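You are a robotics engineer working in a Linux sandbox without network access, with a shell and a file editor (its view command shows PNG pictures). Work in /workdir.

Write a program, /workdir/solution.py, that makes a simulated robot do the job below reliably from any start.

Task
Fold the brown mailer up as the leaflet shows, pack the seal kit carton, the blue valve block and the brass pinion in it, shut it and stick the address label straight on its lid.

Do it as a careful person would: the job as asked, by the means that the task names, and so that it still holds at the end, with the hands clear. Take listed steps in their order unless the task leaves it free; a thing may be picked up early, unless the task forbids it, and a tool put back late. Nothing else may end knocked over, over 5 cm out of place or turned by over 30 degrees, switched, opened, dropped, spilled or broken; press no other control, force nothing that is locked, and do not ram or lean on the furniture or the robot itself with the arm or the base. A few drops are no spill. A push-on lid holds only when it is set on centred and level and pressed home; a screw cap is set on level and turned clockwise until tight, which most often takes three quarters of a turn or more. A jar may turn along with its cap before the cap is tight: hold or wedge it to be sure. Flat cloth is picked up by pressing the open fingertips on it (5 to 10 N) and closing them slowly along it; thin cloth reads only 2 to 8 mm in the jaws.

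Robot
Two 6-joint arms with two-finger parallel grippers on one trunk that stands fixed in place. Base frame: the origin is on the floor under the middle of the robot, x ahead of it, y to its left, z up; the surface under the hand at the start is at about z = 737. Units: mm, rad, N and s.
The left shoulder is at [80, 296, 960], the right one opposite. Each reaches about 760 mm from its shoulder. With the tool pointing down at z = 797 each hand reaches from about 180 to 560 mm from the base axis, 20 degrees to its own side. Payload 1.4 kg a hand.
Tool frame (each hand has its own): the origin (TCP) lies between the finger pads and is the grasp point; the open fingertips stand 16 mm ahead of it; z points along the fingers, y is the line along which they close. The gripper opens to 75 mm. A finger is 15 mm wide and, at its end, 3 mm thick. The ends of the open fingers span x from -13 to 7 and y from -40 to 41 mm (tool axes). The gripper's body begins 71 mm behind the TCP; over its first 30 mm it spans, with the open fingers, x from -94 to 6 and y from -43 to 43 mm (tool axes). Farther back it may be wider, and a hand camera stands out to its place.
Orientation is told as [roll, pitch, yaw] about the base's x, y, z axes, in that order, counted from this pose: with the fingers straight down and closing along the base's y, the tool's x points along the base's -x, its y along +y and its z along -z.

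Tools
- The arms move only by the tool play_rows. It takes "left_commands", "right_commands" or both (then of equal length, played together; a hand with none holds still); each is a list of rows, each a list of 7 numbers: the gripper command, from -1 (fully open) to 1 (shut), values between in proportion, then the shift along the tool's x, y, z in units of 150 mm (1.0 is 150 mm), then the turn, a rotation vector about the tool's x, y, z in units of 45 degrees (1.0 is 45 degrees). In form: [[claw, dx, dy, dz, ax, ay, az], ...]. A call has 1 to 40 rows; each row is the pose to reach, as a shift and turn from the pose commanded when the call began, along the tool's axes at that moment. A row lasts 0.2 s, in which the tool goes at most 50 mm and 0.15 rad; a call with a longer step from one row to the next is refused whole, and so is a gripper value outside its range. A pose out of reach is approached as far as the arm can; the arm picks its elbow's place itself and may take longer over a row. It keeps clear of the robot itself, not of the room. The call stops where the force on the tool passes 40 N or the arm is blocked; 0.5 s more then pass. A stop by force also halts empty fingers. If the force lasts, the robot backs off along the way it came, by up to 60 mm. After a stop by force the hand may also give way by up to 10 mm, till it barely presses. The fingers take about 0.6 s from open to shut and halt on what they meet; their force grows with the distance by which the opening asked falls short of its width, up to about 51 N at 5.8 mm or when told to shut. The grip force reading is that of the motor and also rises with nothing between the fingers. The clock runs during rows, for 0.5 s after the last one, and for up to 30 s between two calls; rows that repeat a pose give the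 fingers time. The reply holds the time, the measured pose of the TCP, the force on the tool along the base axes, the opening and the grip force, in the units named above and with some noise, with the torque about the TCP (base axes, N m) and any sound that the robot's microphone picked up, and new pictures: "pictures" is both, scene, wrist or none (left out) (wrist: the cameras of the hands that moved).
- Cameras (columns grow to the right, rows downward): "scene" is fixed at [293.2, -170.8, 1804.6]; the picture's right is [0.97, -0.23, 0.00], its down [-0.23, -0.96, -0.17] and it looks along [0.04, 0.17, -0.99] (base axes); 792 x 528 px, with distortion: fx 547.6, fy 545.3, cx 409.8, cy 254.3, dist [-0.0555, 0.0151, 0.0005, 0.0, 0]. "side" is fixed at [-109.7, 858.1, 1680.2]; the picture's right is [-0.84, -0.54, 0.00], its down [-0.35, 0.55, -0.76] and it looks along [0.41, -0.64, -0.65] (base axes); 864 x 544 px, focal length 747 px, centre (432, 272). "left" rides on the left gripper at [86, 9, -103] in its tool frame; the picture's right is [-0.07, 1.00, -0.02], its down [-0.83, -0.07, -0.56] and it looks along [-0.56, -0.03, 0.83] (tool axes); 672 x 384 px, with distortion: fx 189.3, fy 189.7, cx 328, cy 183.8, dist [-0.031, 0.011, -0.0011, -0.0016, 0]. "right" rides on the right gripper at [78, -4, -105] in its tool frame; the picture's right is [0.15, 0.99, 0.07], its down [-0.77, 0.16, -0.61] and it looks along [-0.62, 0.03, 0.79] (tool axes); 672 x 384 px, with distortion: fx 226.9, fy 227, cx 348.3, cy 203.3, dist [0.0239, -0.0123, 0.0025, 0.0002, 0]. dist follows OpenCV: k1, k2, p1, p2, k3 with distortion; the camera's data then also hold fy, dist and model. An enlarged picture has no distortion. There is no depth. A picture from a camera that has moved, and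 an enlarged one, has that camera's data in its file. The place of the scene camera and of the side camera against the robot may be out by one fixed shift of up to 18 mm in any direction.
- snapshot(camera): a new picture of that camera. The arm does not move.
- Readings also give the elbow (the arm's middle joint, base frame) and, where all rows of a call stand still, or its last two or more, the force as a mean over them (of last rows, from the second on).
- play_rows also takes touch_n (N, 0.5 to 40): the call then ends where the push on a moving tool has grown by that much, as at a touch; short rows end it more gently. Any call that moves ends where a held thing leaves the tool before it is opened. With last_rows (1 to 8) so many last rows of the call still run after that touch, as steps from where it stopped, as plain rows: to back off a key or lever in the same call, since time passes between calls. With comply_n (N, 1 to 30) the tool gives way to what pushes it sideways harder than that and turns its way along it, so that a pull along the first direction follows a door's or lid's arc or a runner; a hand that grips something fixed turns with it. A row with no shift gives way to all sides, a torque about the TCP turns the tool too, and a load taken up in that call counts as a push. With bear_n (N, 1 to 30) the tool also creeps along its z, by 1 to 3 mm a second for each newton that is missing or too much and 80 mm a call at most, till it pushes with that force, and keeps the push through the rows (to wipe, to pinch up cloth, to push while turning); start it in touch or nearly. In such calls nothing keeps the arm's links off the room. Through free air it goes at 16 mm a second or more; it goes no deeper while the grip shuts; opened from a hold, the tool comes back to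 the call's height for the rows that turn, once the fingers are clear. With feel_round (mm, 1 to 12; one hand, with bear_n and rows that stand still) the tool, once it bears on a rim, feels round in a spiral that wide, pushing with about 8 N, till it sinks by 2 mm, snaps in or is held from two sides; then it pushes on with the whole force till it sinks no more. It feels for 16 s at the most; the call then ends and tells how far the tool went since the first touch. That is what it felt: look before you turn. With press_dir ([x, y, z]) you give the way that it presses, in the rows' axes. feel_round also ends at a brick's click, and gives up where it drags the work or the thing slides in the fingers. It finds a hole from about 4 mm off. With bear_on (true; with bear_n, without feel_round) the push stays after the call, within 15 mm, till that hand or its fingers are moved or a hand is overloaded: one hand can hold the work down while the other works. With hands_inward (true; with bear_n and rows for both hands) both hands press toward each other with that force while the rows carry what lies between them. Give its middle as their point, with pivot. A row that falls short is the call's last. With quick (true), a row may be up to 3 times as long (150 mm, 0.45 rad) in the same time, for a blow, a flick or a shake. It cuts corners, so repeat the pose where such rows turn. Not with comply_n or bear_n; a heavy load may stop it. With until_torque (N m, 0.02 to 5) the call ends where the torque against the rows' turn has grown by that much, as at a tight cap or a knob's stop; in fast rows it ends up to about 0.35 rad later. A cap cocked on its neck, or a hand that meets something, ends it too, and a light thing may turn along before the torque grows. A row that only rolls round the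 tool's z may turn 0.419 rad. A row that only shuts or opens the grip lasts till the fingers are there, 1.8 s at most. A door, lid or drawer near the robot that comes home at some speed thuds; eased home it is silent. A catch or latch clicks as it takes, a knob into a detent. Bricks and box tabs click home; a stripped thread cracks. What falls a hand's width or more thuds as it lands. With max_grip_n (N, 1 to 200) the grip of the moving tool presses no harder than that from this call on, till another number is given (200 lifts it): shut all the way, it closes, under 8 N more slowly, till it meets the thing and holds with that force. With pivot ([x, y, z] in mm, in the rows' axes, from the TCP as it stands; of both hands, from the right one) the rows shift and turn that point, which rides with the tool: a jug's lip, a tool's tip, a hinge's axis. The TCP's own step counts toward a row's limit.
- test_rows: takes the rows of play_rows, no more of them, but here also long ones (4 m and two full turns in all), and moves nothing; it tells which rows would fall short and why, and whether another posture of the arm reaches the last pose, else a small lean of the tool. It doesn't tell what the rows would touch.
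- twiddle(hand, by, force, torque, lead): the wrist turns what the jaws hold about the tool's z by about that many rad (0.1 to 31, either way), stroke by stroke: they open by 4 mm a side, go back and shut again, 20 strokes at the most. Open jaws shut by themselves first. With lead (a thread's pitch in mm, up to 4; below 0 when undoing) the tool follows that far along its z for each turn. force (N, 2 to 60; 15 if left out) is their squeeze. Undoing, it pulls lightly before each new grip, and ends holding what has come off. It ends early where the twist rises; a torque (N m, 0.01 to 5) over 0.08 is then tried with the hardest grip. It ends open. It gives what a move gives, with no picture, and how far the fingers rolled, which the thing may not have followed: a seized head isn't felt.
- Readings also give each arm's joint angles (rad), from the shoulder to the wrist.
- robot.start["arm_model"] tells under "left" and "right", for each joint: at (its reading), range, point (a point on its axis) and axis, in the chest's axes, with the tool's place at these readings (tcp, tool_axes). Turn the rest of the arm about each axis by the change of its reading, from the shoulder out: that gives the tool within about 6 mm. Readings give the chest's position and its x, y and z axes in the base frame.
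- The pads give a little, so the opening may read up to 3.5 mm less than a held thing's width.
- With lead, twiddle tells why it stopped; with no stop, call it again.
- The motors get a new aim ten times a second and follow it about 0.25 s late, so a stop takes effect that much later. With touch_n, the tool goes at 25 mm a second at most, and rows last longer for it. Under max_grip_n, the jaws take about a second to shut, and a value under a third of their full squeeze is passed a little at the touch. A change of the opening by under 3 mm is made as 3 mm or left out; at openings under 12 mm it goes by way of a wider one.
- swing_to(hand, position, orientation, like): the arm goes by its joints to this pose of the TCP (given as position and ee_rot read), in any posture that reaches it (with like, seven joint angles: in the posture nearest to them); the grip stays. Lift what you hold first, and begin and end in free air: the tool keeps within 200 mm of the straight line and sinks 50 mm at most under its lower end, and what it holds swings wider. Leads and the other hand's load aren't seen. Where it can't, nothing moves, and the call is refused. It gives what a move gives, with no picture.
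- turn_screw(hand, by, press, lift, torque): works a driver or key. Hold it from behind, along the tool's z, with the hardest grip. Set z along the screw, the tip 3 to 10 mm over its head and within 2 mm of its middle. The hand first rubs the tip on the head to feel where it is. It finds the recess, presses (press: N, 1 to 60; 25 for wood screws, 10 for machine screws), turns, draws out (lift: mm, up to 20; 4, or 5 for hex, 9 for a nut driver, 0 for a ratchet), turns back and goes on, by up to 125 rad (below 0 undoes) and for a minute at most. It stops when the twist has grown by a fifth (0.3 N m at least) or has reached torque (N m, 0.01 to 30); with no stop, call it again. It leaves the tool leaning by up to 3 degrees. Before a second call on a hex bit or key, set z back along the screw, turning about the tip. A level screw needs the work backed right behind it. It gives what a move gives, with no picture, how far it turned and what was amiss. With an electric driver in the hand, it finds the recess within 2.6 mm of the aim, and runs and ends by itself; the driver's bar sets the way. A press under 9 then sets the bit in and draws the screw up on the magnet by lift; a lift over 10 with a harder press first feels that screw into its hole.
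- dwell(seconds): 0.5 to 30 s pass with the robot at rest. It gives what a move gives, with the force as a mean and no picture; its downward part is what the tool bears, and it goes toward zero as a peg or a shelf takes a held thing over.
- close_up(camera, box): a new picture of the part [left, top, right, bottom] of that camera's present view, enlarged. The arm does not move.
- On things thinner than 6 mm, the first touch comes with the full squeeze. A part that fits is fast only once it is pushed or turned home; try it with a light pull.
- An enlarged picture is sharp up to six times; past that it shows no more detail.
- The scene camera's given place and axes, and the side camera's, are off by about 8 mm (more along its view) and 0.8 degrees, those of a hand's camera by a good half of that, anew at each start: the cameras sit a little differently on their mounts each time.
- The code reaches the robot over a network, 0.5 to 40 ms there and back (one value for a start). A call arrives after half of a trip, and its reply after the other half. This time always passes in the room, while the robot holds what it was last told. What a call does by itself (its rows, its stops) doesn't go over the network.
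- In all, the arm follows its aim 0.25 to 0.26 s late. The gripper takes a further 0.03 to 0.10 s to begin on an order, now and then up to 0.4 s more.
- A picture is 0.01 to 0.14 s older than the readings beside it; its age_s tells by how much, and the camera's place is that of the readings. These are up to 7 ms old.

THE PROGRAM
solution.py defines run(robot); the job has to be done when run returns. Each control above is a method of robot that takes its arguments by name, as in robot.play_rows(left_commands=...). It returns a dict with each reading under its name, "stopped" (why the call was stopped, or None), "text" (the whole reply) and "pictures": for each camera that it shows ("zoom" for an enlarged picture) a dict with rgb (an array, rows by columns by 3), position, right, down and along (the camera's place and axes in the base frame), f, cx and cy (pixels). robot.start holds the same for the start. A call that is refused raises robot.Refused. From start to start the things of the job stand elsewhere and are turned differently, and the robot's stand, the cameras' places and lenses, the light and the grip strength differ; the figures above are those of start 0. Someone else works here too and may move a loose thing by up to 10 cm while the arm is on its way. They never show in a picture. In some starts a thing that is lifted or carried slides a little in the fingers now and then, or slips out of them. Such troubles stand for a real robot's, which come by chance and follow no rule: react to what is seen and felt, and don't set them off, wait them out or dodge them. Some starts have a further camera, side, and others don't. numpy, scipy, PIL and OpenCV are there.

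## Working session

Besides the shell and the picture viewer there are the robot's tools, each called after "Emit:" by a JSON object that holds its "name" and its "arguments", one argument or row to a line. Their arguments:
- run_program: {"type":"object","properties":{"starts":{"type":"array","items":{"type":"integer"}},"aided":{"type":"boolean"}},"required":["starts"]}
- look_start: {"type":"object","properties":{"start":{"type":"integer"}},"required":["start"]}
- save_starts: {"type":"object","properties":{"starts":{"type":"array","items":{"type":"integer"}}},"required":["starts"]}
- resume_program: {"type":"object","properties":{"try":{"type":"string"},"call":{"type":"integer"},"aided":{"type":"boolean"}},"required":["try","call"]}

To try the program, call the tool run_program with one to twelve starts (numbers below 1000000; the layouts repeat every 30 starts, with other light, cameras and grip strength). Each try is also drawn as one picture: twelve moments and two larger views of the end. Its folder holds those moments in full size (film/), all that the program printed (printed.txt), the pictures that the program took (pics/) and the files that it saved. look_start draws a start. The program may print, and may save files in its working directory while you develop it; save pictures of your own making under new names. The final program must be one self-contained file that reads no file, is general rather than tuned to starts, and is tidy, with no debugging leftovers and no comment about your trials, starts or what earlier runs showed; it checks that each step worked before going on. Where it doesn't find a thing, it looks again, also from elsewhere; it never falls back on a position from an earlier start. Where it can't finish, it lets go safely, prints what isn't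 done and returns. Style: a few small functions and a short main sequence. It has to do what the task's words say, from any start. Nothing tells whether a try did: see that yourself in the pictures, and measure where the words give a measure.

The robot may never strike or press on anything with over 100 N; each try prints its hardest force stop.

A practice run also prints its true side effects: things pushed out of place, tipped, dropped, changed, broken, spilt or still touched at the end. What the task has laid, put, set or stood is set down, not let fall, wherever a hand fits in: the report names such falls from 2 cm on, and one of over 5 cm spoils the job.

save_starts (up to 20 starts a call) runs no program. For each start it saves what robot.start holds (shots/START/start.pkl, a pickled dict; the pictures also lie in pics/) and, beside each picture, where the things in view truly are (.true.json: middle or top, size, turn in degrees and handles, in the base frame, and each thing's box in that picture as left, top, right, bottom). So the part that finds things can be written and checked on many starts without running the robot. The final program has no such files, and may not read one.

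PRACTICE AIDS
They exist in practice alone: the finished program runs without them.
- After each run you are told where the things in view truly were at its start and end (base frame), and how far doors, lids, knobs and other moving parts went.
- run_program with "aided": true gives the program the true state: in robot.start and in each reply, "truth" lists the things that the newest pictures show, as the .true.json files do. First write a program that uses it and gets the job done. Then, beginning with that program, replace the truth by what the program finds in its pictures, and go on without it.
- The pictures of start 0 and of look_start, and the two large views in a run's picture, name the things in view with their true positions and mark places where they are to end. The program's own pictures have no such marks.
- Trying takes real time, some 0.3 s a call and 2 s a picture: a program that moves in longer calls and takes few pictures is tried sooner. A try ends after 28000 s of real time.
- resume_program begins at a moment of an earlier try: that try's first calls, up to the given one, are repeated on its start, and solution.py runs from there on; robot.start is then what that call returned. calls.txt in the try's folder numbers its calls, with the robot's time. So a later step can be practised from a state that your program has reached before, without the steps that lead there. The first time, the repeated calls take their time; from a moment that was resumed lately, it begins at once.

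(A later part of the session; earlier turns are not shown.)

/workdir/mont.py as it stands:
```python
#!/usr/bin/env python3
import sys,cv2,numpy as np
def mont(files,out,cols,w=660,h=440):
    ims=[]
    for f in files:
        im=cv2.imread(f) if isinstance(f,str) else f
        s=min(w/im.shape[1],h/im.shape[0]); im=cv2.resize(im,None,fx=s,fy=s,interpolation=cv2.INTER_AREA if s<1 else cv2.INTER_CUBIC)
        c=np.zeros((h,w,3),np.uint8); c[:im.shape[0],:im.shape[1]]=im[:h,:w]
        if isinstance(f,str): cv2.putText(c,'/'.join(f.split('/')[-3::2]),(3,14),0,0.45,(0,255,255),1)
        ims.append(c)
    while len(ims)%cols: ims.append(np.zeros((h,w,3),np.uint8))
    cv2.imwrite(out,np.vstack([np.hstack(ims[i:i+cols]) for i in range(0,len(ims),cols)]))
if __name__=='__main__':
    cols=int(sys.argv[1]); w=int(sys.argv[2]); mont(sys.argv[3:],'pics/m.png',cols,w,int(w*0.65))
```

Emit:
{"name": "run_program", "arguments": {
  "starts": [323,325,326,327,329,330,350,332,336,341,337,338]
}}

```text
start 323: the program ran to its end; ended at 768 s after 468 calls; force stops 0; side effects: none; picture: runs/125_start323/film.png
truly, at the start (base frame, mm): brown mailer middle [398.0, 85.0, 741.0], turned -74.0 degrees; seal kit carton middle [375.0, 445.0, 748.0], turned -70.0 degrees; brown mailer inside top [402.0, 86.0, 742.0], turned -74.0 degrees; blue valve block middle [726.0, 424.0, 747.0], turned 169.0 degrees; brass pinion middle [438.0, 317.0, 748.0], turned -149.0 degrees; address label middle [338.0, -362.0, 814.0], turned -127.0 degrees; brown mailer front wall middle [299.0, 56.0, 741.0], turned to 0.0 degrees (shut 90.0, open 0.0); brown mailer right front ear middle [338.0, -73.0, 741.0], turned to -0.0 degrees (shut 90.0, open 0.0); brown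 mailer left wall top middle [347.0, 263.0, 741.0], turned to 0.0 degrees (shut 90.0, open 0.0); brown mailer left outer wall middle [358.0, 224.0, 741.0], turned to 0.0 degrees (shut 90.0, open 0.0); brown mailer right outer wall middle [438.0, -54.0, 741.0], turned to -0.0 degrees (shut 90.0, open 0.0); brown mailer left inner wall middle [336.0, 300.0, 741.0], turned to 0.0 degrees (shut 90.0, open 0.0); brown mailer left front ear middle [263.0, 187.0, 741.0], turned to -0.0 degrees (shut 90.0, open 0.0); brown mailer right wall top middle [449.0, -93.0, 741.0], turned to 0.0 degrees (shut 90.0, open 0.0); brown mailer right inner wall middle [460.0, -130.0, 741.0], turned to 0.0 degrees (shut 90.0, open 0.0); brown mailer left back ear middle [458.0, 243.0, 741.0], turned to 0.0 degrees (shut 90.0, open 0.0)
truly, at the end (base frame, mm): brown mailer middle [434.0, 23.0, 741.0], turned -81.0 degrees; seal kit carton middle [434.0, -22.0, 751.0], turned 8.0 degrees; brown mailer inside top [438.0, 24.0, 742.0], turned -81.0 degrees; blue valve block middle [426.0, 74.0, 750.0], turned -172.0 degrees; brass pinion middle [424.0, 37.0, 751.0], turned 166.0 degrees; address label middle [439.0, 2.0, 813.0], turned -82.0 degrees; label feeder middle [366.0, -383.0, 777.0], turned -127.0 degrees
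truly, parts that move: brown mailer front wall turns from 90 (shut) to 0 (open) degrees: 0 at the start, 0 to 148.5 on the way, 89.3 at the end; brown mailer right front ear turns from 90 (shut) to 0 (open) degrees: -0 at the start, -34 to 160.9 on the way, 89.6 at the end; brown mailer left wall top turns from 90 (shut) to 0 (open) degrees: 0 at the start, -1.5 to 98.5 on the way, 82.9 at the end; brown mailer left outer wall turns from 90 (shut) to 0 (open) degrees: 0 at the start, -5.9 to 90.3 on the way, 89.7 at the end; brown mailer right outer wall turns from 90 (shut) to 0 (open) degrees: -0 at the start, -6.9 to 90.3 on the way, 89.7 at the end; brown mailer left inner wall turns from 90 (shut) to 0 (open) degrees: 0 at the start, -1.1 to 103.2 on the way, 96.5 at the end; brown mailer left front ear turns from 90 (shut) to 0 (open) degrees: -0 at the start, -34.4 to 158.8 on the way, 89.6 at the end; brown mailer right wall top turns from 90 (shut) to 0 (open) degrees: 0 at the start, -1.4 to 99.5 on the way, 83.7 at the end

start 325: the program ran to its end; ended at 833 s after 513 calls; force stops 0; side effects: none; picture: runs/125_start325/film.png
truly, at the start (base frame, mm): brown mailer middle [455.0, 52.0, 743.0], turned -53.0 degrees; seal kit carton middle [393.0, 482.0, 750.0], turned 174.0 degrees; brown mailer inside top [458.0, 55.0, 744.0], turned -53.0 degrees; blue valve block middle [523.0, 348.0, 749.0], turned -155.0 degrees; brass pinion middle [237.0, 346.0, 749.0], turned -28.0 degrees; address label middle [424.0, -456.0, 816.0], turned -89.0 degrees; brown mailer left inner wall middle [320.0, 231.0, 743.0], turned to 0.0 degrees (shut 90.0, open 0.0); brown mailer left wall top middle [343.0, 200.0, 743.0], turned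 to 0.0 degrees (shut 90.0, open 0.0); brown mailer left outer wall middle [367.0, 168.0, 743.0], turned to 0.0 degrees (shut 90.0, open 0.0); brown mailer front wall middle [373.0, -10.0, 743.0], turned to 0.0 degrees (shut 90.0, open 0.0); brown mailer left front ear middle [292.0, 99.0, 743.0], turned to -0.0 degrees (shut 90.0, open 0.0); brown mailer left back ear middle [454.0, 221.0, 743.0], turned to 0.0 degrees (shut 90.0, open 0.0); brown mailer right front ear middle [455.0, -117.0, 743.0], turned to -0.0 degrees (shut 90.0, open 0.0); brown mailer left lid wing middle [543.0, 275.0, 743.0], turned to 0.0 degrees (shut 90.0, open 0.0); brown mailer back wall middle [537.0, 115.0, 743.0], turned to -0.0 degrees (shut 90.0, open 0.0); brown mailer right outer wall middle [542.0, -63.0, 743.0], turned to -0.0 degrees (shut 90.0, open 0.0)
truly, at the end (base frame, mm): brown mailer middle [389.0, 4.0, 743.0], turned -74.0 degrees; seal kit carton middle [400.0, -41.0, 753.0], turned -166.0 degrees; brown mailer inside top [393.0, 5.0, 744.0], turned -74.0 degrees; blue valve block middle [373.0, 54.0, 752.0], turned -166.0 degrees; brass pinion middle [385.0, 16.0, 752.0], turned -124.0 degrees; address label middle [395.0, -18.0, 815.0], turned -75.0 degrees
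truly, parts that move: brown mailer left inner wall turns from 90 (shut) to 0 (open) degrees: 0 at the start, -0.5 to 104 on the way, 98.2 at the end; brown mailer left wall top turns from 90 (shut) to 0 (open) degrees: 0 at the start, -1.1 to 98.1 on the way, 81.2 at the end; brown mailer left outer wall turns from 90 (shut) to 0 (open) degrees: 0 at the start, -5 to 90.3 on the way, 89.7 at the end; brown mailer front wall turns from 90 (shut) to 0 (open) degrees: 0 at the start, 0 to 150 on the way, 89.3 at the end; brown mailer left front ear turns from 90 (shut) to 0 (open) degrees: -0 at the start, -39.9 to 158.8 on the way, 89.6 at the end; brown mailer left back ear turns from 90 (shut) to 0 (open) degrees: 0 at the start, 0 to 157.3 on the way, 89.6 at the end; brown mailer right front ear turns from 90 (shut) to 0 (open) degrees: -0 at the start, -40 to 159.3 on the way, 89.6 at the end; brown mailer left lid wing turns from 90 (shut) to 0 (open) degrees: 0 at the start, 0 to 172 on the way, 103.1 at the end

start 326: the program ran to its end; ended at 829 s after 504 calls; force stops 0; side effects: none; picture: runs/125_start326/film.png
truly, at the start (base frame, mm): brown mailer middle [433.0, -78.0, 737.0], turned -120.0 degrees; seal kit carton middle [518.0, 272.0, 743.0], turned -140.0 degrees; brown mailer inside top [436.0, -80.0, 738.0], turned -120.0 degrees; blue valve block middle [701.0, 46.0, 743.0], turned -153.0 degrees; brass pinion middle [405.0, 202.0, 744.0], turned -98.0 degrees; address label middle [463.0, -495.0, 810.0], turned -114.0 degrees; brown mailer right front ear middle [277.0, -144.0, 737.0], turned to -0.0 degrees (shut 90.0, open 0.0); brown mailer right outer wall middle [361.0, -204.0, 737.0], turned to -0.0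 degrees (shut 90.0, open 0.0); brown mailer right wall top middle [341.0, -238.0, 737.0], turned to 0.0 degrees (shut 90.0, open 0.0); brown mailer right inner wall middle [321.0, -272.0, 737.0], turned to 0.0 degrees (shut 90.0, open 0.0); brown mailer front wall middle [344.0, -27.0, 737.0], turned to 0.0 degrees (shut 90.0, open 0.0); brown mailer left front ear middle [412.0, 90.0, 737.0], turned to -0.0 degrees (shut 90.0, open 0.0); brown mailer right back ear middle [454.0, -246.0, 737.0], turned to 0.0 degrees (shut 90.0, open 0.0); brown mailer back wall middle [522.0, -129.0, 737.0], turned to -0.0 degrees (shut 90.0, open 0.0); brown mailer left outer wall middle [505.0, 48.0, 737.0], turned to 0.0 degrees (shut 90.0, open 0.0); brown mailer left wall top middle [525.0, 82.0, 737.0], turned to 0.0 degrees (shut 90.0, open 0.0)
truly, at the end (base frame, mm): brown mailer middle [396.0, -14.0, 737.0], turned -95.0 degrees; seal kit carton middle [394.0, -54.0, 746.0], turned 176.0 degrees; brown mailer inside top [400.0, -15.0, 738.0], turned -95.0 degrees; blue valve block middle [402.0, 39.0, 746.0], turned 175.0 degrees; brass pinion middle [399.0, -3.0, 747.0], turned -145.0 degrees; address label middle [392.0, -33.0, 809.0], turned -95.0 degrees
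truly, parts that move: brown mailer right front ear turns from 90 (shut) to 0 (open) degrees: -0 at the start, -37.5 to 159.7 on the way, 89.6 at the end; brown mailer right outer wall turns from 90 (shut) to 0 (open) degrees: -0 at the start, -6 to 90.3 on the way, 89.7 at the end; brown mailer right wall top turns from 90 (shut) to 0 (open) degrees: 0 at the start, -1.3 to 99.7 on the way, 81.8 at the end; brown mailer right inner wall turns from 90 (shut) to 0 (open) degrees: 0 at the start, -0.8 to 105.1 on the way, 97.5 at the end; brown mailer front wall turns from 90 (shut) to 0 (open) degrees: 0 at the start, 0 to 149.2 on the way, 89.3 at the end; brown mailer left front ear turns from 90 (shut) to 0 (open) degrees: -0 at the start, -37.3 to 160.3 on the way, 89.6 at the end; brown mailer right back ear turns from 90 (shut) to 0 (open) degrees: 0 at the start, 0 to 156.6 on the way, 89.6 at the end; brown mailer back wall turns from 90 (shut) to 0 (open) degrees: -0 at the start, -0 to 91.1 on the way, 91 at the end

start 327: the program ran to its end; ended at 816 s after 505 calls; force stops 0; side effects: none; picture: runs/125_start327/film.png
truly, at the start (base frame, mm): brown mailer middle [357.0, -125.0, 750.0], turned -108.0 degrees; seal kit carton middle [558.0, 311.0, 756.0], turned 155.0 degrees; brown mailer inside top [361.0, -127.0, 751.0], turned -108.0 degrees; blue valve block middle [375.0, 172.0, 757.0], turned -75.0 degrees; brass pinion middle [493.0, 224.0, 757.0], turned 25.0 degrees; address label middle [273.0, -517.0, 823.0], turned -86.0 degrees; brown mailer right outer wall middle [311.0, -263.0, 750.0], turned to -0.0 degrees (shut 90.0, open 0.0); brown mailer right wall top middle [298.0, -301.0, 750.0], turned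 to 0.0 degrees (shut 90.0, open 0.0); brown mailer left front ear middle [303.0, 35.0, 750.0], turned to -0.0 degrees (shut 90.0, open 0.0); brown mailer right back ear middle [411.0, -286.0, 750.0], turned to 0.0 degrees (shut 90.0, open 0.0); brown mailer right front ear middle [218.0, -221.0, 750.0], turned to -0.0 degrees (shut 90.0, open 0.0); brown mailer left inner wall middle [428.0, 87.0, 750.0], turned to 0.0 degrees (shut 90.0, open 0.0); brown mailer back wall middle [455.0, -158.0, 750.0], turned to -0.0 degrees (shut 90.0, open 0.0); brown mailer right inner wall middle [286.0, -338.0, 750.0], turned to 0.0 degrees (shut 90.0, open 0.0); brown mailer left wall top middle [415.0, 50.0, 750.0], turned to 0.0 degrees (shut 90.0, open 0.0); brown mailer front wall middle [259.0, -93.0, 750.0], turned to 0.0 degrees (shut 90.0, open 0.0)
truly, at the end (base frame, mm): brown mailer middle [445.0, -21.0, 750.0], turned -73.0 degrees; seal kit carton middle [451.0, -64.0, 759.0], turned -163.0 degrees; brown mailer inside top [448.0, -20.0, 751.0], turned -73.0 degrees; blue valve block middle [428.0, 23.0, 760.0], turned 16.0 degrees; brass pinion middle [432.0, -14.0, 760.0], turned -13.0 degrees; address label middle [450.0, -41.0, 822.0], turned -73.0 degrees; label feeder middle [308.0, -515.0, 786.0], turned -86.0 degrees
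truly, parts that move: brown mailer right outer wall turns from 90 (shut) to 0 (open) degrees: -0 at the start, -7.7 to 90.3 on the way, 89.7 at the end; brown mailer right wall top turns from 90 (shut) to 0 (open) degrees: 0 at the start, -1.9 to 99.7 on the way, 80.9 at the end; brown mailer left front ear turns from 90 (shut) to 0 (open) degrees: -0 at the start, -41.7 to 157.8 on the way, 89.6 at the end; brown mailer right back ear turns from 90 (shut) to 0 (open) degrees: 0 at the start, 0 to 157.4 on the way, 89.6 at the end; brown mailer right front ear turns from 90 (shut) to 0 (open) degrees: -0 at the start, -41.8 to 160.4 on the way, 89.6 at the end; brown mailer left inner wall turns from 90 (shut) to 0 (open) degrees: 0 at the start, -1.1 to 108.9 on the way, 91.5 at the end; brown mailer back wall turns from 90 (shut) to 0 (open) degrees: -0 at the start, -0.1 to 91 on the way, 90.9 at the end; brown mailer right inner wall turns from 90 (shut) to 0 (open) degrees: 0 at the start, -1.3 to 107.4 on the way, 98.5 at the end

start 329: the program ran to its end; ended at 833 s after 501 calls; force stops 0; side effects: none; picture: runs/125_start329/film.png
truly, at the start (base frame, mm): brown mailer middle [333.0, -107.0, 744.0], turned -100.0 degrees; seal kit carton middle [384.0, 313.0, 752.0], turned -161.0 degrees; brown mailer inside top [337.0, -108.0, 746.0], turned -100.0 degrees; blue valve block middle [525.0, 216.0, 751.0], turned 70.0 degrees; brass pinion middle [414.0, 174.0, 751.0], turned -143.0 degrees; address label middle [477.0, -460.0, 818.0], turned -129.0 degrees; brown mailer left inner wall middle [371.0, 114.0, 744.0], turned to 0.0 degrees (shut 90.0, open 0.0); brown mailer right outer wall middle [308.0, -250.0,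 744.0], turned to 0.0 degrees (shut 90.0, open 0.0); brown mailer left wall top middle [364.0, 75.0, 744.0], turned to 0.0 degrees (shut 90.0, open 0.0); brown mailer back wall middle [434.0, -124.0, 744.0], turned to -0.0 degrees (shut 90.0, open 0.0); brown mailer right back ear middle [410.0, -257.0, 744.0], turned to 0.0 degrees (shut 90.0, open 0.0); brown mailer right wall top middle [301.0, -289.0, 744.0], turned to 0.0 degrees (shut 90.0, open 0.0); brown mailer left outer wall middle [357.0, 36.0, 744.0], turned to 0.0 degrees (shut 90.0, open 0.0); brown mailer front wall middle [231.0, -89.0, 744.0], turned to 0.0 degrees (shut 90.0, open 0.0); brown mailer right front ear middle [209.0, -223.0, 744.0], turned to 0.0 degrees (shut 90.0, open 0.0); brown mailer left front ear middle [255.0, 43.0, 744.0], turned to -0.0 degrees (shut 90.0, open 0.0)
truly, at the end (base frame, mm): brown mailer middle [389.0, -8.0, 744.0], turned -87.0 degrees; brown mailer inside top [393.0, -8.0, 746.0], turned -87.0 degrees; blue valve block middle [384.0, 40.0, 754.0], turned 2.0 degrees; brass pinion middle [387.0, 0.0, 754.0], turned 173.0 degrees; address label middle [390.0, -28.0, 817.0], turned -87.0 degrees
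truly, parts that move: brown mailer left inner wall turns from 90 (shut) to 0 (open) degrees: 0 at the start, -0.8 to 103.8 on the way, 98 at the end; brown mailer right outer wall turns from 90 (shut) to 0 (open) degrees: 0 at the start, -6.6 to 90.3 on the way, 89.7 at the end; brown mailer left wall top turns from 90 (shut) to 0 (open) degrees: 0 at the start, -1.1 to 98.6 on the way, 81.3 at the end; brown mailer back wall turns from 90 (shut) to 0 (open) degrees: -0 at the start, -0 to 91.1 on the way, 91 at the end; brown mailer right back ear turns from 90 (shut) to 0 (open) degrees: 0 at the start, 0 to 157 on the way, 89.6 at the end; brown mailer right wall top turns from 90 (shut) to 0 (open) degrees: 0 at the start, -1.4 to 99.7 on the way, 82.9 at the end; brown mailer left outer wall turns from 90 (shut) to 0 (open) degrees: 0 at the start, -5.3 to 90.3 on the way, 89.7 at the end; brown mailer front wall turns from 90 (shut) to 0 (open) degrees: 0 at the start, 0 to 151.8 on the way, 89.3 at the end

start 330: the program ran to its end; ended at 773 s after 478 calls; force stops 0; side effects: none; picture: runs/125_start330/film.png
truly, at the start (base frame, mm): brown mailer middle [382.0, 16.0, 739.0], turned -96.0 degrees; seal kit carton middle [328.0, 345.0, 746.0], turned 45.0 degrees; brown mailer inside top [386.0, 15.0, 740.0], turned -96.0 degrees; blue valve block middle [480.0, 296.0, 745.0], turned -13.0 degrees; brass pinion middle [250.0, 260.0, 745.0], turned 61.0 degrees; address label middle [371.0, -345.0, 812.0], turned -84.0 degrees; brown mailer front wall middle [280.0, 27.0, 739.0], turned to 0.0 degrees (shut 90.0, open 0.0); brown mailer right front ear middle [266.0, -107.0, 739.0], turned to -0.0 degrees (shut 90.0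, open 0.0); brown mailer right outer wall middle [366.0, -128.0, 739.0], turned to -0.0 degrees (shut 90.0, open 0.0); brown mailer left front ear middle [296.0, 161.0, 739.0], turned to -0.0 degrees (shut 90.0, open 0.0); brown mailer left inner wall middle [407.0, 238.0, 739.0], turned to 0.0 degrees (shut 90.0, open 0.0); brown mailer left wall top middle [403.0, 199.0, 739.0], turned to 0.0 degrees (shut 90.0, open 0.0); brown mailer right wall top middle [362.0, -168.0, 739.0], turned to 0.0 degrees (shut 90.0, open 0.0); brown mailer left outer wall middle [399.0, 160.0, 739.0], turned to 0.0 degrees (shut 90.0, open 0.0); brown mailer right inner wall middle [357.0, -207.0, 739.0], turned to 0.0 degrees (shut 90.0, open 0.0); brown mailer back wall middle [485.0, 4.0, 739.0], turned to -0.0 degrees (shut 90.0, open 0.0)
truly, at the end (base frame, mm): brown mailer middle [421.0, 81.0, 739.0], turned -80.0 degrees; seal kit carton middle [428.0, 36.0, 749.0], turned 9.0 degrees; brown mailer inside top [425.0, 81.0, 740.0], turned -80.0 degrees; blue valve block middle [414.0, 127.0, 748.0], turned 10.0 degrees; brass pinion middle [417.0, 89.0, 748.0], turned 11.0 degrees; address label middle [427.0, 59.0, 811.0], turned -80.0 degrees
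truly, parts that move: brown mailer front wall turns from 90 (shut) to 0 (open) degrees: 0 at the start, 0 to 149.4 on the way, 89.3 at the end; brown mailer right front ear turns from 90 (shut) to 0 (open) degrees: -0 at the start, -37.5 to 161.6 on the way, 89.6 at the end; brown mailer right outer wall turns from 90 (shut) to 0 (open) degrees: -0 at the start, -6.1 to 90.3 on the way, 89.6 at the end; brown mailer left front ear turns from 90 (shut) to 0 (open) degrees: -0 at the start, -37.7 to 158.5 on the way, 89.6 at the end; brown mailer left inner wall turns from 90 (shut) to 0 (open) degrees: 0 at the start, -1.4 to 110 on the way, 97.5 at the end; brown mailer left wall top turns from 90 (shut) to 0 (open) degrees: 0 at the start, -2.1 to 99.7 on the way, 81.9 at the end; brown mailer right wall top turns from 90 (shut) to 0 (open) degrees: 0 at the start, -1.3 to 98.9 on the way, 85.2 at the end; brown mailer left outer wall turns from 90 (shut) to 0 (open) degrees: 0 at the start, -8 to 90.3 on the way, 89.7 at the end

start 350: the program ran to its end; ended at 816 s after 503 calls; force stops 0; side effects: none; picture: runs/125_start350/film.png
truly, at the start (base frame, mm): brown mailer middle [414.0, -131.0, 738.0], turned -103.0 degrees; seal kit carton middle [449.0, 311.0, 745.0], turned 6.0 degrees; brown mailer inside top [418.0, -132.0, 740.0], turned -103.0 degrees; blue valve block middle [613.0, 108.0, 745.0], turned 14.0 degrees; brass pinion middle [464.0, 188.0, 745.0], turned -50.0 degrees; address label middle [426.0, -537.0, 812.0], turned -88.0 degrees; brown mailer right front ear middle [286.0, -240.0, 738.0], turned to -0.0 degrees (shut 90.0, open 0.0); brown mailer front wall middle [314.0, -108.0, 738.0], turned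 to 0.0 degrees (shut 90.0, open 0.0); brown mailer right outer wall middle [383.0, -272.0, 738.0], turned to -0.0 degrees (shut 90.0, open 0.0); brown mailer right wall top middle [374.0, -311.0, 738.0], turned to 0.0 degrees (shut 90.0, open 0.0); brown mailer right inner wall middle [365.0, -349.0, 738.0], turned to 0.0 degrees (shut 90.0, open 0.0); brown mailer left front ear middle [345.0, 23.0, 738.0], turned to -0.0 degrees (shut 90.0, open 0.0); brown mailer right back ear middle [484.0, -285.0, 738.0], turned to 0.0 degrees (shut 90.0, open 0.0); brown mailer back wall middle [515.0, -153.0, 738.0], turned to -0.0 degrees (shut 90.0, open 0.0); brown mailer left outer wall middle [446.0, 11.0, 738.0], turned to 0.0 degrees (shut 90.0, open 0.0); brown mailer left wall top middle [455.0, 50.0, 738.0], turned to 0.0 degrees (shut 90.0, open 0.0)
truly, at the end (base frame, mm): brown mailer middle [428.0, 0.0, 738.0], turned -76.0 degrees; seal kit carton middle [439.0, -43.0, 748.0], turned 14.0 degrees; brown mailer inside top [432.0, 1.0, 740.0], turned -76.0 degrees; blue valve block middle [416.0, 50.0, 748.0], turned 13.0 degrees; brass pinion middle [426.0, 11.0, 748.0], turned -96.0 degrees; address label middle [432.0, -21.0, 811.0], turned -76.0 degrees
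truly, parts that move: brown mailer right front ear turns from 90 (shut) to 0 (open) degrees: -0 at the start, -34.4 to 158.3 on the way, 89.6 at the end; brown mailer front wall turns from 90 (shut) to 0 (open) degrees: 0 at the start, 0 to 148.9 on the way, 89.3 at the end; brown mailer right outer wall turns from 90 (shut) to 0 (open) degrees: -0 at the start, -6.9 to 90.3 on the way, 89.6 at the end; brown mailer right wall top turns from 90 (shut) to 0 (open) degrees: 0 at the start, -1.5 to 99.8 on the way, 85.8 at the end; brown mailer right inner wall turns from 90 (shut) to 0 (open) degrees: 0 at the start, -0.9 to 108.3 on the way, 93.6 at the end; brown mailer left front ear turns from 90 (shut) to 0 (open) degrees: -0 at the start, -34.2 to 158.1 on the way, 89.6 at the end; brown mailer right back ear turns from 90 (shut) to 0 (open) degrees: 0 at the start, 0 to 156.2 on the way, 89.6 at the end; brown mailer back wall turns from 90 (shut) to 0 (open) degrees: -0 at the start, -0.1 to 91.1 on the way, 91 at the end

start 332: the program ran to its end; ended at 875 s after 522 calls; force stops 0; side effects: none; picture: runs/125_start332/film.png
truly, at the start (base frame, mm): brown mailer middle [339.0, 9.0, 745.0], turned -102.0 degrees; seal kit carton middle [327.0, 343.0, 751.0], turned 134.0 degrees; brown mailer inside top [343.0, 8.0, 746.0], turned -102.0 degrees; blue valve block middle [507.0, 269.0, 752.0], turned -164.0 degrees; brass pinion middle [207.0, 251.0, 752.0], turned 103.0 degrees; address label middle [367.0, -453.0, 818.0], turned -61.0 degrees; brown mailer left inner wall middle [384.0, 229.0, 745.0], turned to 0.0 degrees (shut 90.0, open 0.0); brown mailer right front ear middle [212.0, -103.0, 745.0], turned to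 -0.0 degrees (shut 90.0, open 0.0); brown mailer front wall middle [238.0, 30.0, 745.0], turned to 0.0 degrees (shut 90.0, open 0.0); brown mailer left wall top middle [376.0, 190.0, 745.0], turned to 0.0 degrees (shut 90.0, open 0.0); brown mailer right outer wall middle [310.0, -133.0, 745.0], turned to -0.0 degrees (shut 90.0, open 0.0); brown mailer left outer wall middle [368.0, 151.0, 745.0], turned to 0.0 degrees (shut 90.0, open 0.0); brown mailer right wall top middle [302.0, -172.0, 745.0], turned to 0.0 degrees (shut 90.0, open 0.0); brown mailer left front ear middle [266.0, 162.0, 745.0], turned to -0.0 degrees (shut 90.0, open 0.0); brown mailer right inner wall middle [294.0, -210.0, 745.0], turned to 0.0 degrees (shut 90.0, open 0.0); brown mailer right back ear middle [411.0, -144.0, 745.0], turned to 0.0 degrees (shut 90.0, open 0.0)
truly, at the end (base frame, mm): brown mailer middle [440.0, -9.0, 745.0], turned -80.0 degrees; seal kit carton middle [451.0, -52.0, 754.0], turned -170.0 degrees; brown mailer inside top [444.0, -8.0, 746.0], turned -80.0 degrees; blue valve block middle [431.0, 41.0, 755.0], turned -171.0 degrees; brass pinion middle [434.0, 3.0, 755.0], turned 127.0 degrees; address label middle [444.0, -30.0, 817.0], turned -81.0 degrees
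truly, parts that move: brown mailer left inner wall turns from 90 (shut) to 0 (open) degrees: 0 at the start, -0.9 to 106.2 on the way, 97.6 at the end; brown mailer right front ear turns from 90 (shut) to 0 (open) degrees: -0 at the start, -33.6 to 158.4 on the way, 89.6 at the end; brown mailer front wall turns from 90 (shut) to 0 (open) degrees: 0 at the start, 0 to 148.4 on the way, 89.4 at the end; brown mailer left wall top turns from 90 (shut) to 0 (open) degrees: 0 at the start, -1.4 to 98.1 on the way, 81.8 at the end; brown mailer right outer wall turns from 90 (shut) to 0 (open) degrees: -0 at the start, -5 to 90.3 on the way, 89.6 at the end; brown mailer left outer wall turns from 90 (shut) to 0 (open) degrees: 0 at the start, -5.8 to 90.3 on the way, 89.7 at the end; brown mailer right wall top turns from 90 (shut) to 0 (open) degrees: 0 at the start, -0.8 to 99.8 on the way, 87.6 at the end; brown mailer left front ear turns from 90 (shut) to 0 (open) degrees: -0 at the start, -33.8 to 159.5 on the way, 89.6 at the end

start 336: the program ran to its end; ended at 823 s after 505 calls; force stops 0; side effects: none; picture: runs/125_start336/film.png
truly, at the start (base frame, mm): brown mailer middle [317.0, 80.0, 739.0], turned -114.0 degrees; seal kit carton middle [449.0, 458.0, 746.0], turned 51.0 degrees; brown mailer inside top [321.0, 78.0, 741.0], turned -114.0 degrees; blue valve block middle [573.0, 240.0, 746.0], turned 172.0 degrees; brass pinion middle [368.0, 377.0, 746.0], turned -91.0 degrees; address label middle [247.0, -403.0, 813.0], turned -108.0 degrees; brown mailer right outer wall middle [258.0, -52.0, 739.0], turned to -0.0 degrees (shut 90.0, open 0.0); brown mailer right wall top middle [241.0, -89.0, 739.0], turned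 to 0.0 degrees (shut 90.0, open 0.0); brown mailer right inner wall middle [225.0, -124.0, 739.0], turned to 0.0 degrees (shut 90.0, open 0.0); brown mailer right back ear middle [354.0, -85.0, 739.0], turned to 0.0 degrees (shut 90.0, open 0.0); brown mailer right front ear middle [169.0, -1.0, 739.0], turned to -0.0 degrees (shut 90.0, open 0.0); brown mailer back wall middle [411.0, 38.0, 739.0], turned to -0.0 degrees (shut 90.0, open 0.0); brown mailer front wall middle [224.0, 122.0, 739.0], turned to 0.0 degrees (shut 90.0, open 0.0); brown mailer right lid wing middle [453.0, -118.0, 739.0], turned to 0.0 degrees (shut 90.0, open 0.0); brown mailer left front ear middle [280.0, 245.0, 739.0], turned to -0.0 degrees (shut 90.0, open 0.0); brown mailer left outer wall middle [377.0, 212.0, 739.0], turned to 0.0 degrees (shut 90.0, open 0.0)
truly, at the end (base frame, mm): brown mailer middle [425.0, 9.0, 739.0], turned -81.0 degrees; seal kit carton middle [433.0, -33.0, 749.0], turned 9.0 degrees; brown mailer inside top [429.0, 10.0, 741.0], turned -81.0 degrees; blue valve block middle [419.0, 61.0, 749.0], turned -171.0 degrees; brass pinion middle [419.0, 21.0, 749.0], turned -139.0 degrees; address label middle [427.0, -13.0, 812.0], turned -82.0 degrees; label feeder middle [306.0, -414.0, 775.0], turned -121.0 degrees
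truly, parts that move: brown mailer right outer wall turns from 90 (shut) to 0 (open) degrees: -0 at the start, -6.1 to 90.3 on the way, 89.7 at the end; brown mailer right wall top turns from 90 (shut) to 0 (open) degrees: 0 at the start, -1.3 to 99.7 on the way, 82.7 at the end; brown mailer right inner wall turns from 90 (shut) to 0 (open) degrees: 0 at the start, -0.8 to 109.4 on the way, 96.7 at the end; brown mailer right back ear turns from 90 (shut) to 0 (open) degrees: 0 at the start, 0 to 157.3 on the way, 89.6 at the end; brown mailer right front ear turns from 90 (shut) to 0 (open) degrees: -0 at the start, -50.1 to 156.8 on the way, 89.6 at the end; brown mailer back wall turns from 90 (shut) to 0 (open) degrees: -0 at the start, -0 to 91.1 on the way, 91 at the end; brown mailer front wall turns from 90 (shut) to 0 (open) degrees: 0 at the start, 0 to 152.7 on the way, 89.3 at the end; brown mailer right lid wing turns from 90 (shut) to 0 (open) degrees: 0 at the start, 0 to 172 on the way, 103.1 at the end

start 341: the program ran to its end; ended at 788 s after 482 calls; force stops 0; side effects: none; picture: runs/125_start341/film.png
truly, at the start (base frame, mm): brown mailer middle [410.0, 33.0, 736.0], turned -107.0 degrees; seal kit carton middle [727.0, 216.0, 743.0], turned 135.0 degrees; brown mailer inside top [414.0, 32.0, 738.0], turned -107.0 degrees; blue valve block middle [365.0, 266.0, 743.0], turned -28.0 degrees; brass pinion middle [548.0, 351.0, 743.0], turned 35.0 degrees; address label middle [557.0, -424.0, 810.0], turned -86.0 degrees; brown mailer right front ear middle [273.0, -66.0, 736.0], turned to -0.0 degrees (shut 90.0, open 0.0); brown mailer right outer wall middle [367.0, -106.0, 736.0], turned to -0.0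 degrees (shut 90.0, open 0.0); brown mailer right wall top middle [355.0, -144.0, 736.0], turned to 0.0 degrees (shut 90.0, open 0.0); brown mailer right inner wall middle [344.0, -181.0, 736.0], turned to 0.0 degrees (shut 90.0, open 0.0); brown mailer front wall middle [312.0, 63.0, 736.0], turned to 0.0 degrees (shut 90.0, open 0.0); brown mailer right back ear middle [467.0, -126.0, 736.0], turned to 0.0 degrees (shut 90.0, open 0.0); brown mailer left front ear middle [353.0, 192.0, 736.0], turned to -0.0 degrees (shut 90.0, open 0.0); brown mailer back wall middle [509.0, 2.0, 736.0], turned to -0.0 degrees (shut 90.0, open 0.0); brown mailer left outer wall middle [453.0, 171.0, 736.0], turned to 0.0 degrees (shut 90.0, open 0.0); brown mailer left wall top middle [465.0, 210.0, 736.0], turned to 0.0 degrees (shut 90.0, open 0.0)
truly, at the end (base frame, mm): brown mailer middle [428.0, 2.0, 736.0], turned -84.0 degrees; seal kit carton middle [423.0, -41.0, 746.0], turned -176.0 degrees; brown mailer inside top [432.0, 2.0, 738.0], turned -84.0 degrees; blue valve block middle [422.0, 55.0, 746.0], turned 5.0 degrees; brass pinion middle [414.0, 17.0, 746.0], turned -11.0 degrees; address label middle [431.0, -21.0, 809.0], turned -83.0 degrees
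truly, parts that move: brown mailer right front ear turns from 90 (shut) to 0 (open) degrees: -0 at the start, -27.9 to 158.2 on the way, 89.6 at the end; brown mailer right outer wall turns from 90 (shut) to 0 (open) degrees: -0 at the start, -7.2 to 90.3 on the way, 89.7 at the end; brown mailer right wall top turns from 90 (shut) to 0 (open) degrees: 0 at the start, -1.6 to 99.9 on the way, 83.4 at the end; brown mailer right inner wall turns from 90 (shut) to 0 (open) degrees: 0 at the start, -1.1 to 107.5 on the way, 96 at the end; brown mailer front wall turns from 90 (shut) to 0 (open) degrees: 0 at the start, 0 to 147.1 on the way, 89.3 at the end; brown mailer right back ear turns from 90 (shut) to 0 (open) degrees: 0 at the start, 0 to 156 on the way, 89.6 at the end; brown mailer left front ear turns from 90 (shut) to 0 (open) degrees: -0 at the start, -27.9 to 156 on the way, 89.6 at the end; brown mailer back wall turns from 90 (shut) to 0 (open) degrees: -0 at the start, -0 to 91.1 on the way, 91 at the end

start 337: the program ran to its end; ended at 827 s after 492 calls; force stops 0; side effects: none; picture: runs/125_start337/film.png
truly, at the start (base frame, mm): brown mailer middle [370.0, -35.0, 734.0], turned -100.0 degrees; seal kit carton middle [682.0, 190.0, 741.0], turned -86.0 degrees; brown mailer inside top [374.0, -36.0, 736.0], turned -100.0 degrees; blue valve block middle [361.0, 331.0, 740.0], turned 4.0 degrees; brass pinion middle [291.0, 307.0, 741.0], turned 102.0 degrees; address label middle [365.0, -475.0, 808.0], turned -114.0 degrees; brown mailer left front ear middle [293.0, 115.0, 734.0], turned to -0.0 degrees (shut 90.0, open 0.0); brown mailer left outer wall middle [395.0, 107.0, 734.0], turned to 0.0 degrees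 (shut 90.0, open 0.0); brown mailer left wall top middle [402.0, 147.0, 734.0], turned to 0.0 degrees (shut 90.0, open 0.0); brown mailer left inner wall middle [409.0, 185.0, 734.0], turned to 0.0 degrees (shut 90.0, open 0.0); brown mailer right outer wall middle [345.0, -178.0, 734.0], turned to -0.0 degrees (shut 90.0, open 0.0); brown mailer right front ear middle [246.0, -151.0, 734.0], turned to -0.0 degrees (shut 90.0, open 0.0); brown mailer right wall top middle [338.0, -217.0, 734.0], turned to 0.0 degrees (shut 90.0, open 0.0); brown mailer front wall middle [269.0, -18.0, 734.0], turned to 0.0 degrees (shut 90.0, open 0.0); brown mailer right inner wall middle [331.0, -256.0, 734.0], turned to 0.0 degrees (shut 90.0, open 0.0); brown mailer right back ear middle [447.0, -186.0, 734.0], turned to 0.0 degrees (shut 90.0, open 0.0)
truly, at the end (base frame, mm): brown mailer middle [442.0, -22.0, 734.0], turned -86.0 degrees; seal kit carton middle [442.0, -65.0, 744.0], turned 3.0 degrees; blue valve block middle [436.0, 31.0, 743.0], turned 3.0 degrees; brass pinion middle [439.0, -7.0, 744.0], turned 23.0 degrees; address label middle [442.0, -44.0, 807.0], turned -86.0 degrees; label feeder middle [397.0, -490.0, 770.0], turned -114.0 degrees
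truly, parts that move: brown mailer left front ear turns from 90 (shut) to 0 (open) degrees: -0 at the start, -36.4 to 161.1 on the way, 89.6 at the end; brown mailer left outer wall turns from 90 (shut) to 0 (open) degrees: 0 at the start, -5 to 90.3 on the way, 89.7 at the end; brown mailer left wall top turns from 90 (shut) to 0 (open) degrees: 0 at the start, -0.9 to 91.2 on the way, 79.4 at the end; brown mailer left inner wall turns from 90 (shut) to 0 (open) degrees: 0 at the start, -0.5 to 109.9 on the way, 99.9 at the end; brown mailer right outer wall turns from 90 (shut) to 0 (open) degrees: -0 at the start, -6.9 to 90.3 on the way, 89.7 at the end; brown mailer right front ear turns from 90 (shut) to 0 (open) degrees: -0 at the start, -36.2 to 160.8 on the way, 89.6 at the end; brown mailer right wall top turns from 90 (shut) to 0 (open) degrees: 0 at the start, -1.5 to 99.7 on the way, 80.3 at the end; brown mailer front wall turns from 90 (shut) to 0 (open) degrees: 0 at the start, 0 to 148.9 on the way, 89.3 at the end

start 338: the program ran to its end; ended at 791 s after 464 calls; force stops 0; side effects: none; picture: runs/125_start338/film.png
truly, at the start (base frame, mm): brown mailer middle [347.0, 216.0, 741.0], turned -86.0 degrees; seal kit carton middle [601.0, 447.0, 747.0], turned 86.0 degrees; brown mailer inside top [351.0, 216.0, 742.0], turned -86.0 degrees; blue valve block middle [457.0, 568.0, 747.0], turned -110.0 degrees; brass pinion middle [258.0, 573.0, 747.0], turned 55.0 degrees; address label middle [633.0, -50.0, 814.0], turned -107.0 degrees; brown mailer left front ear middle [235.0, 343.0, 741.0], turned to -0.0 degrees (shut 90.0, open 0.0); brown mailer right front ear middle [255.0, 73.0, 741.0], turned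 to -0.0 degrees (shut 90.0, open 0.0); brown mailer left outer wall middle [336.0, 360.0, 741.0], turned to 0.0 degrees (shut 90.0, open 0.0); brown mailer left wall top middle [333.0, 400.0, 741.0], turned to 0.0 degrees (shut 90.0, open 0.0); brown mailer left inner wall middle [330.0, 439.0, 741.0], turned to 0.0 degrees (shut 90.0, open 0.0); brown mailer right wall top middle [360.0, 31.0, 741.0], turned to 0.0 degrees (shut 90.0, open 0.0); brown mailer right inner wall middle [363.0, -8.0, 741.0], turned to 0.0 degrees (shut 90.0, open 0.0); brown mailer right outer wall middle [357.0, 71.0, 741.0], turned to -0.0 degrees (shut 90.0, open 0.0); brown mailer front wall middle [244.0, 208.0, 741.0], turned to 0.0 degrees (shut 90.0, open 0.0); brown mailer left back ear middle [438.0, 358.0, 741.0], turned to 0.0 degrees (shut 90.0, open 0.0)
truly, at the end (base frame, mm): brown mailer middle [421.0, 3.0, 741.0], turned -87.0 degrees; seal kit carton middle [422.0, -41.0, 750.0], turned 2.0 degrees; brown mailer inside top [425.0, 3.0, 742.0], turned -87.0 degrees; blue valve block middle [413.0, 53.0, 750.0], turned -178.0 degrees; brass pinion middle [415.0, 10.0, 750.0], turned -6.0 degrees; address label middle [424.0, -19.0, 813.0], turned -86.0 degrees
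truly, parts that move: brown mailer left front ear turns from 90 (shut) to 0 (open) degrees: -0 at the start, -27.9 to 158.2 on the way, 89.6 at the end; brown mailer right front ear turns from 90 (shut) to 0 (open) degrees: -0 at the start, -27.9 to 152.4 on the way, 89.6 at the end; brown mailer left outer wall turns from 90 (shut) to 0 (open) degrees: 0 at the start, -5.9 to 90.1 on the way, 89.7 at the end; brown mailer left wall top turns from 90 (shut) to 0 (open) degrees: 0 at the start, -1.5 to 94.5 on the way, 81 at the end; brown mailer left inner wall turns from 90 (shut) to 0 (open) degrees: 0 at the start, -1 to 109.3 on the way, 98.4 at the end; brown mailer right wall top turns from 90 (shut) to 0 (open) degrees: 0 at the start, -1.5 to 99.7 on the way, 81 at the end; brown mailer right inner wall turns from 90 (shut) to 0 (open) degrees: 0 at the start, -1 to 107.9 on the way, 98.4 at the end; brown mailer right outer wall turns from 90 (shut) to 0 (open) degrees: -0 at the start, -6.9 to 90.3 on the way, 89.7 at the end
```

```bash
cd /workdir; for d in runs/125_*; do echo "$d: $(wc -c < $d/printed.txt) $(cat $d/printed.txt | head -3)"; cmp -s $d/solution.py solution.py || echo differs; done; ./mont.py 4 380 $(for d in runs/125_*; do ls $d/pics/*zoom.png | sort -V | tail -n 1; done); ls runs/125_start329/pics | sort -V | tail -n 30; grep -il -E "thud|crack|slip|left the tool" runs/125_*/calls.txt
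```

```text
runs/125_start323: 0 
runs/125_start325: 0 
runs/125_start326: 0 
runs/125_start327: 0 
runs/125_start329: 0 
runs/125_start330: 0 
runs/125_start332: 0 
runs/125_start336: 0 
runs/125_start337: 0 
runs/125_start338: 0 
runs/125_start341: 0 
runs/125_start350: 0 
433_zoom.json
433_zoom.png
434_zoom.json
434_zoom.png
497_zoom.json
497_zoom.png
498_zoom.json
498_zoom.png
501_scene.json
501_scene.png
502_zoom.json
502_zoom.png
503_scene.json
503_scene.png
509_right.json
509_right.png
510_zoom.json
510_zoom.png
514_zoom.json
514_zoom.png
529_zoom.json
529_zoom.png
530_zoom.json
530_zoom.png
539_zoom.json
539_zoom.png
541_zoom.json
541_zoom.png
542_zoom.json
542_zoom.png
```

View /workdir/pics/m.png

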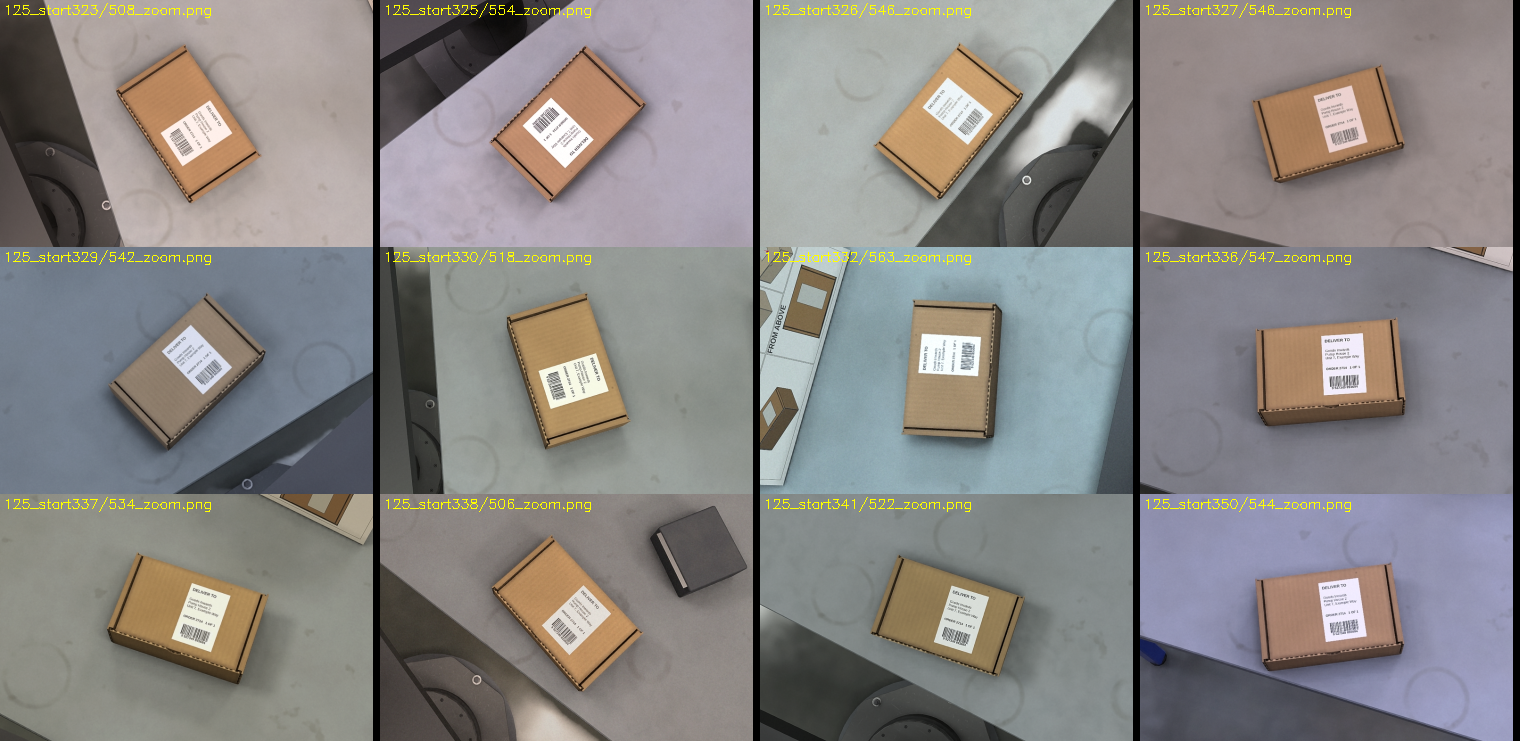

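```bash
cd /workdir && ./mont.py 3 520 runs/125_start329/pics/434_zoom.png $(ls runs/125_start350/pics/*scene.png | sort -V | head -n 2 | tail -n 1) $(ls runs/125_start350/pics/*scene.png | sort -V | tail -n 1); head -c 600 runs/125_start329/calls.txt; ls runs/125_start329
```

```text
1 2.2 s swing_to
2 4.3 s swing_to
3 4.3 s snapshot
4 7.9 s play_rows
5 10.0 s swing_to
6 10.0 s snapshot
7 11.1 s swing_to
8 11.1 s snapshot
9 12.2 s swing_to
10 12.2 s snapshot
11 13.5 s swing_to
12 13.6 s snapshot
13 14.6 s swing_to
14 14.6 s snapshot
15 15.7 s swing_to
16 15.7 s snapshot
17 17.9 s swing_to
18 18.7 s play_rows
19 20.7 s swing_to
20 20.8 s snapshot
21 21.8 s swing_to
22 21.8 s snapshot
23 22.9 s swing_to
24 23.0 s snapshot
25 24.2 s swing_to
26 24.3 s snapshot
27 25.4 s swing_to
28 25.4 s snapshot
29 26.4 s swing_to
30 26.5 s snapshot
31 28.7 s swing_to
32 28.7 s close_up
33 calls.txt
film
film.png
pics
printed.txt
solution.py
```

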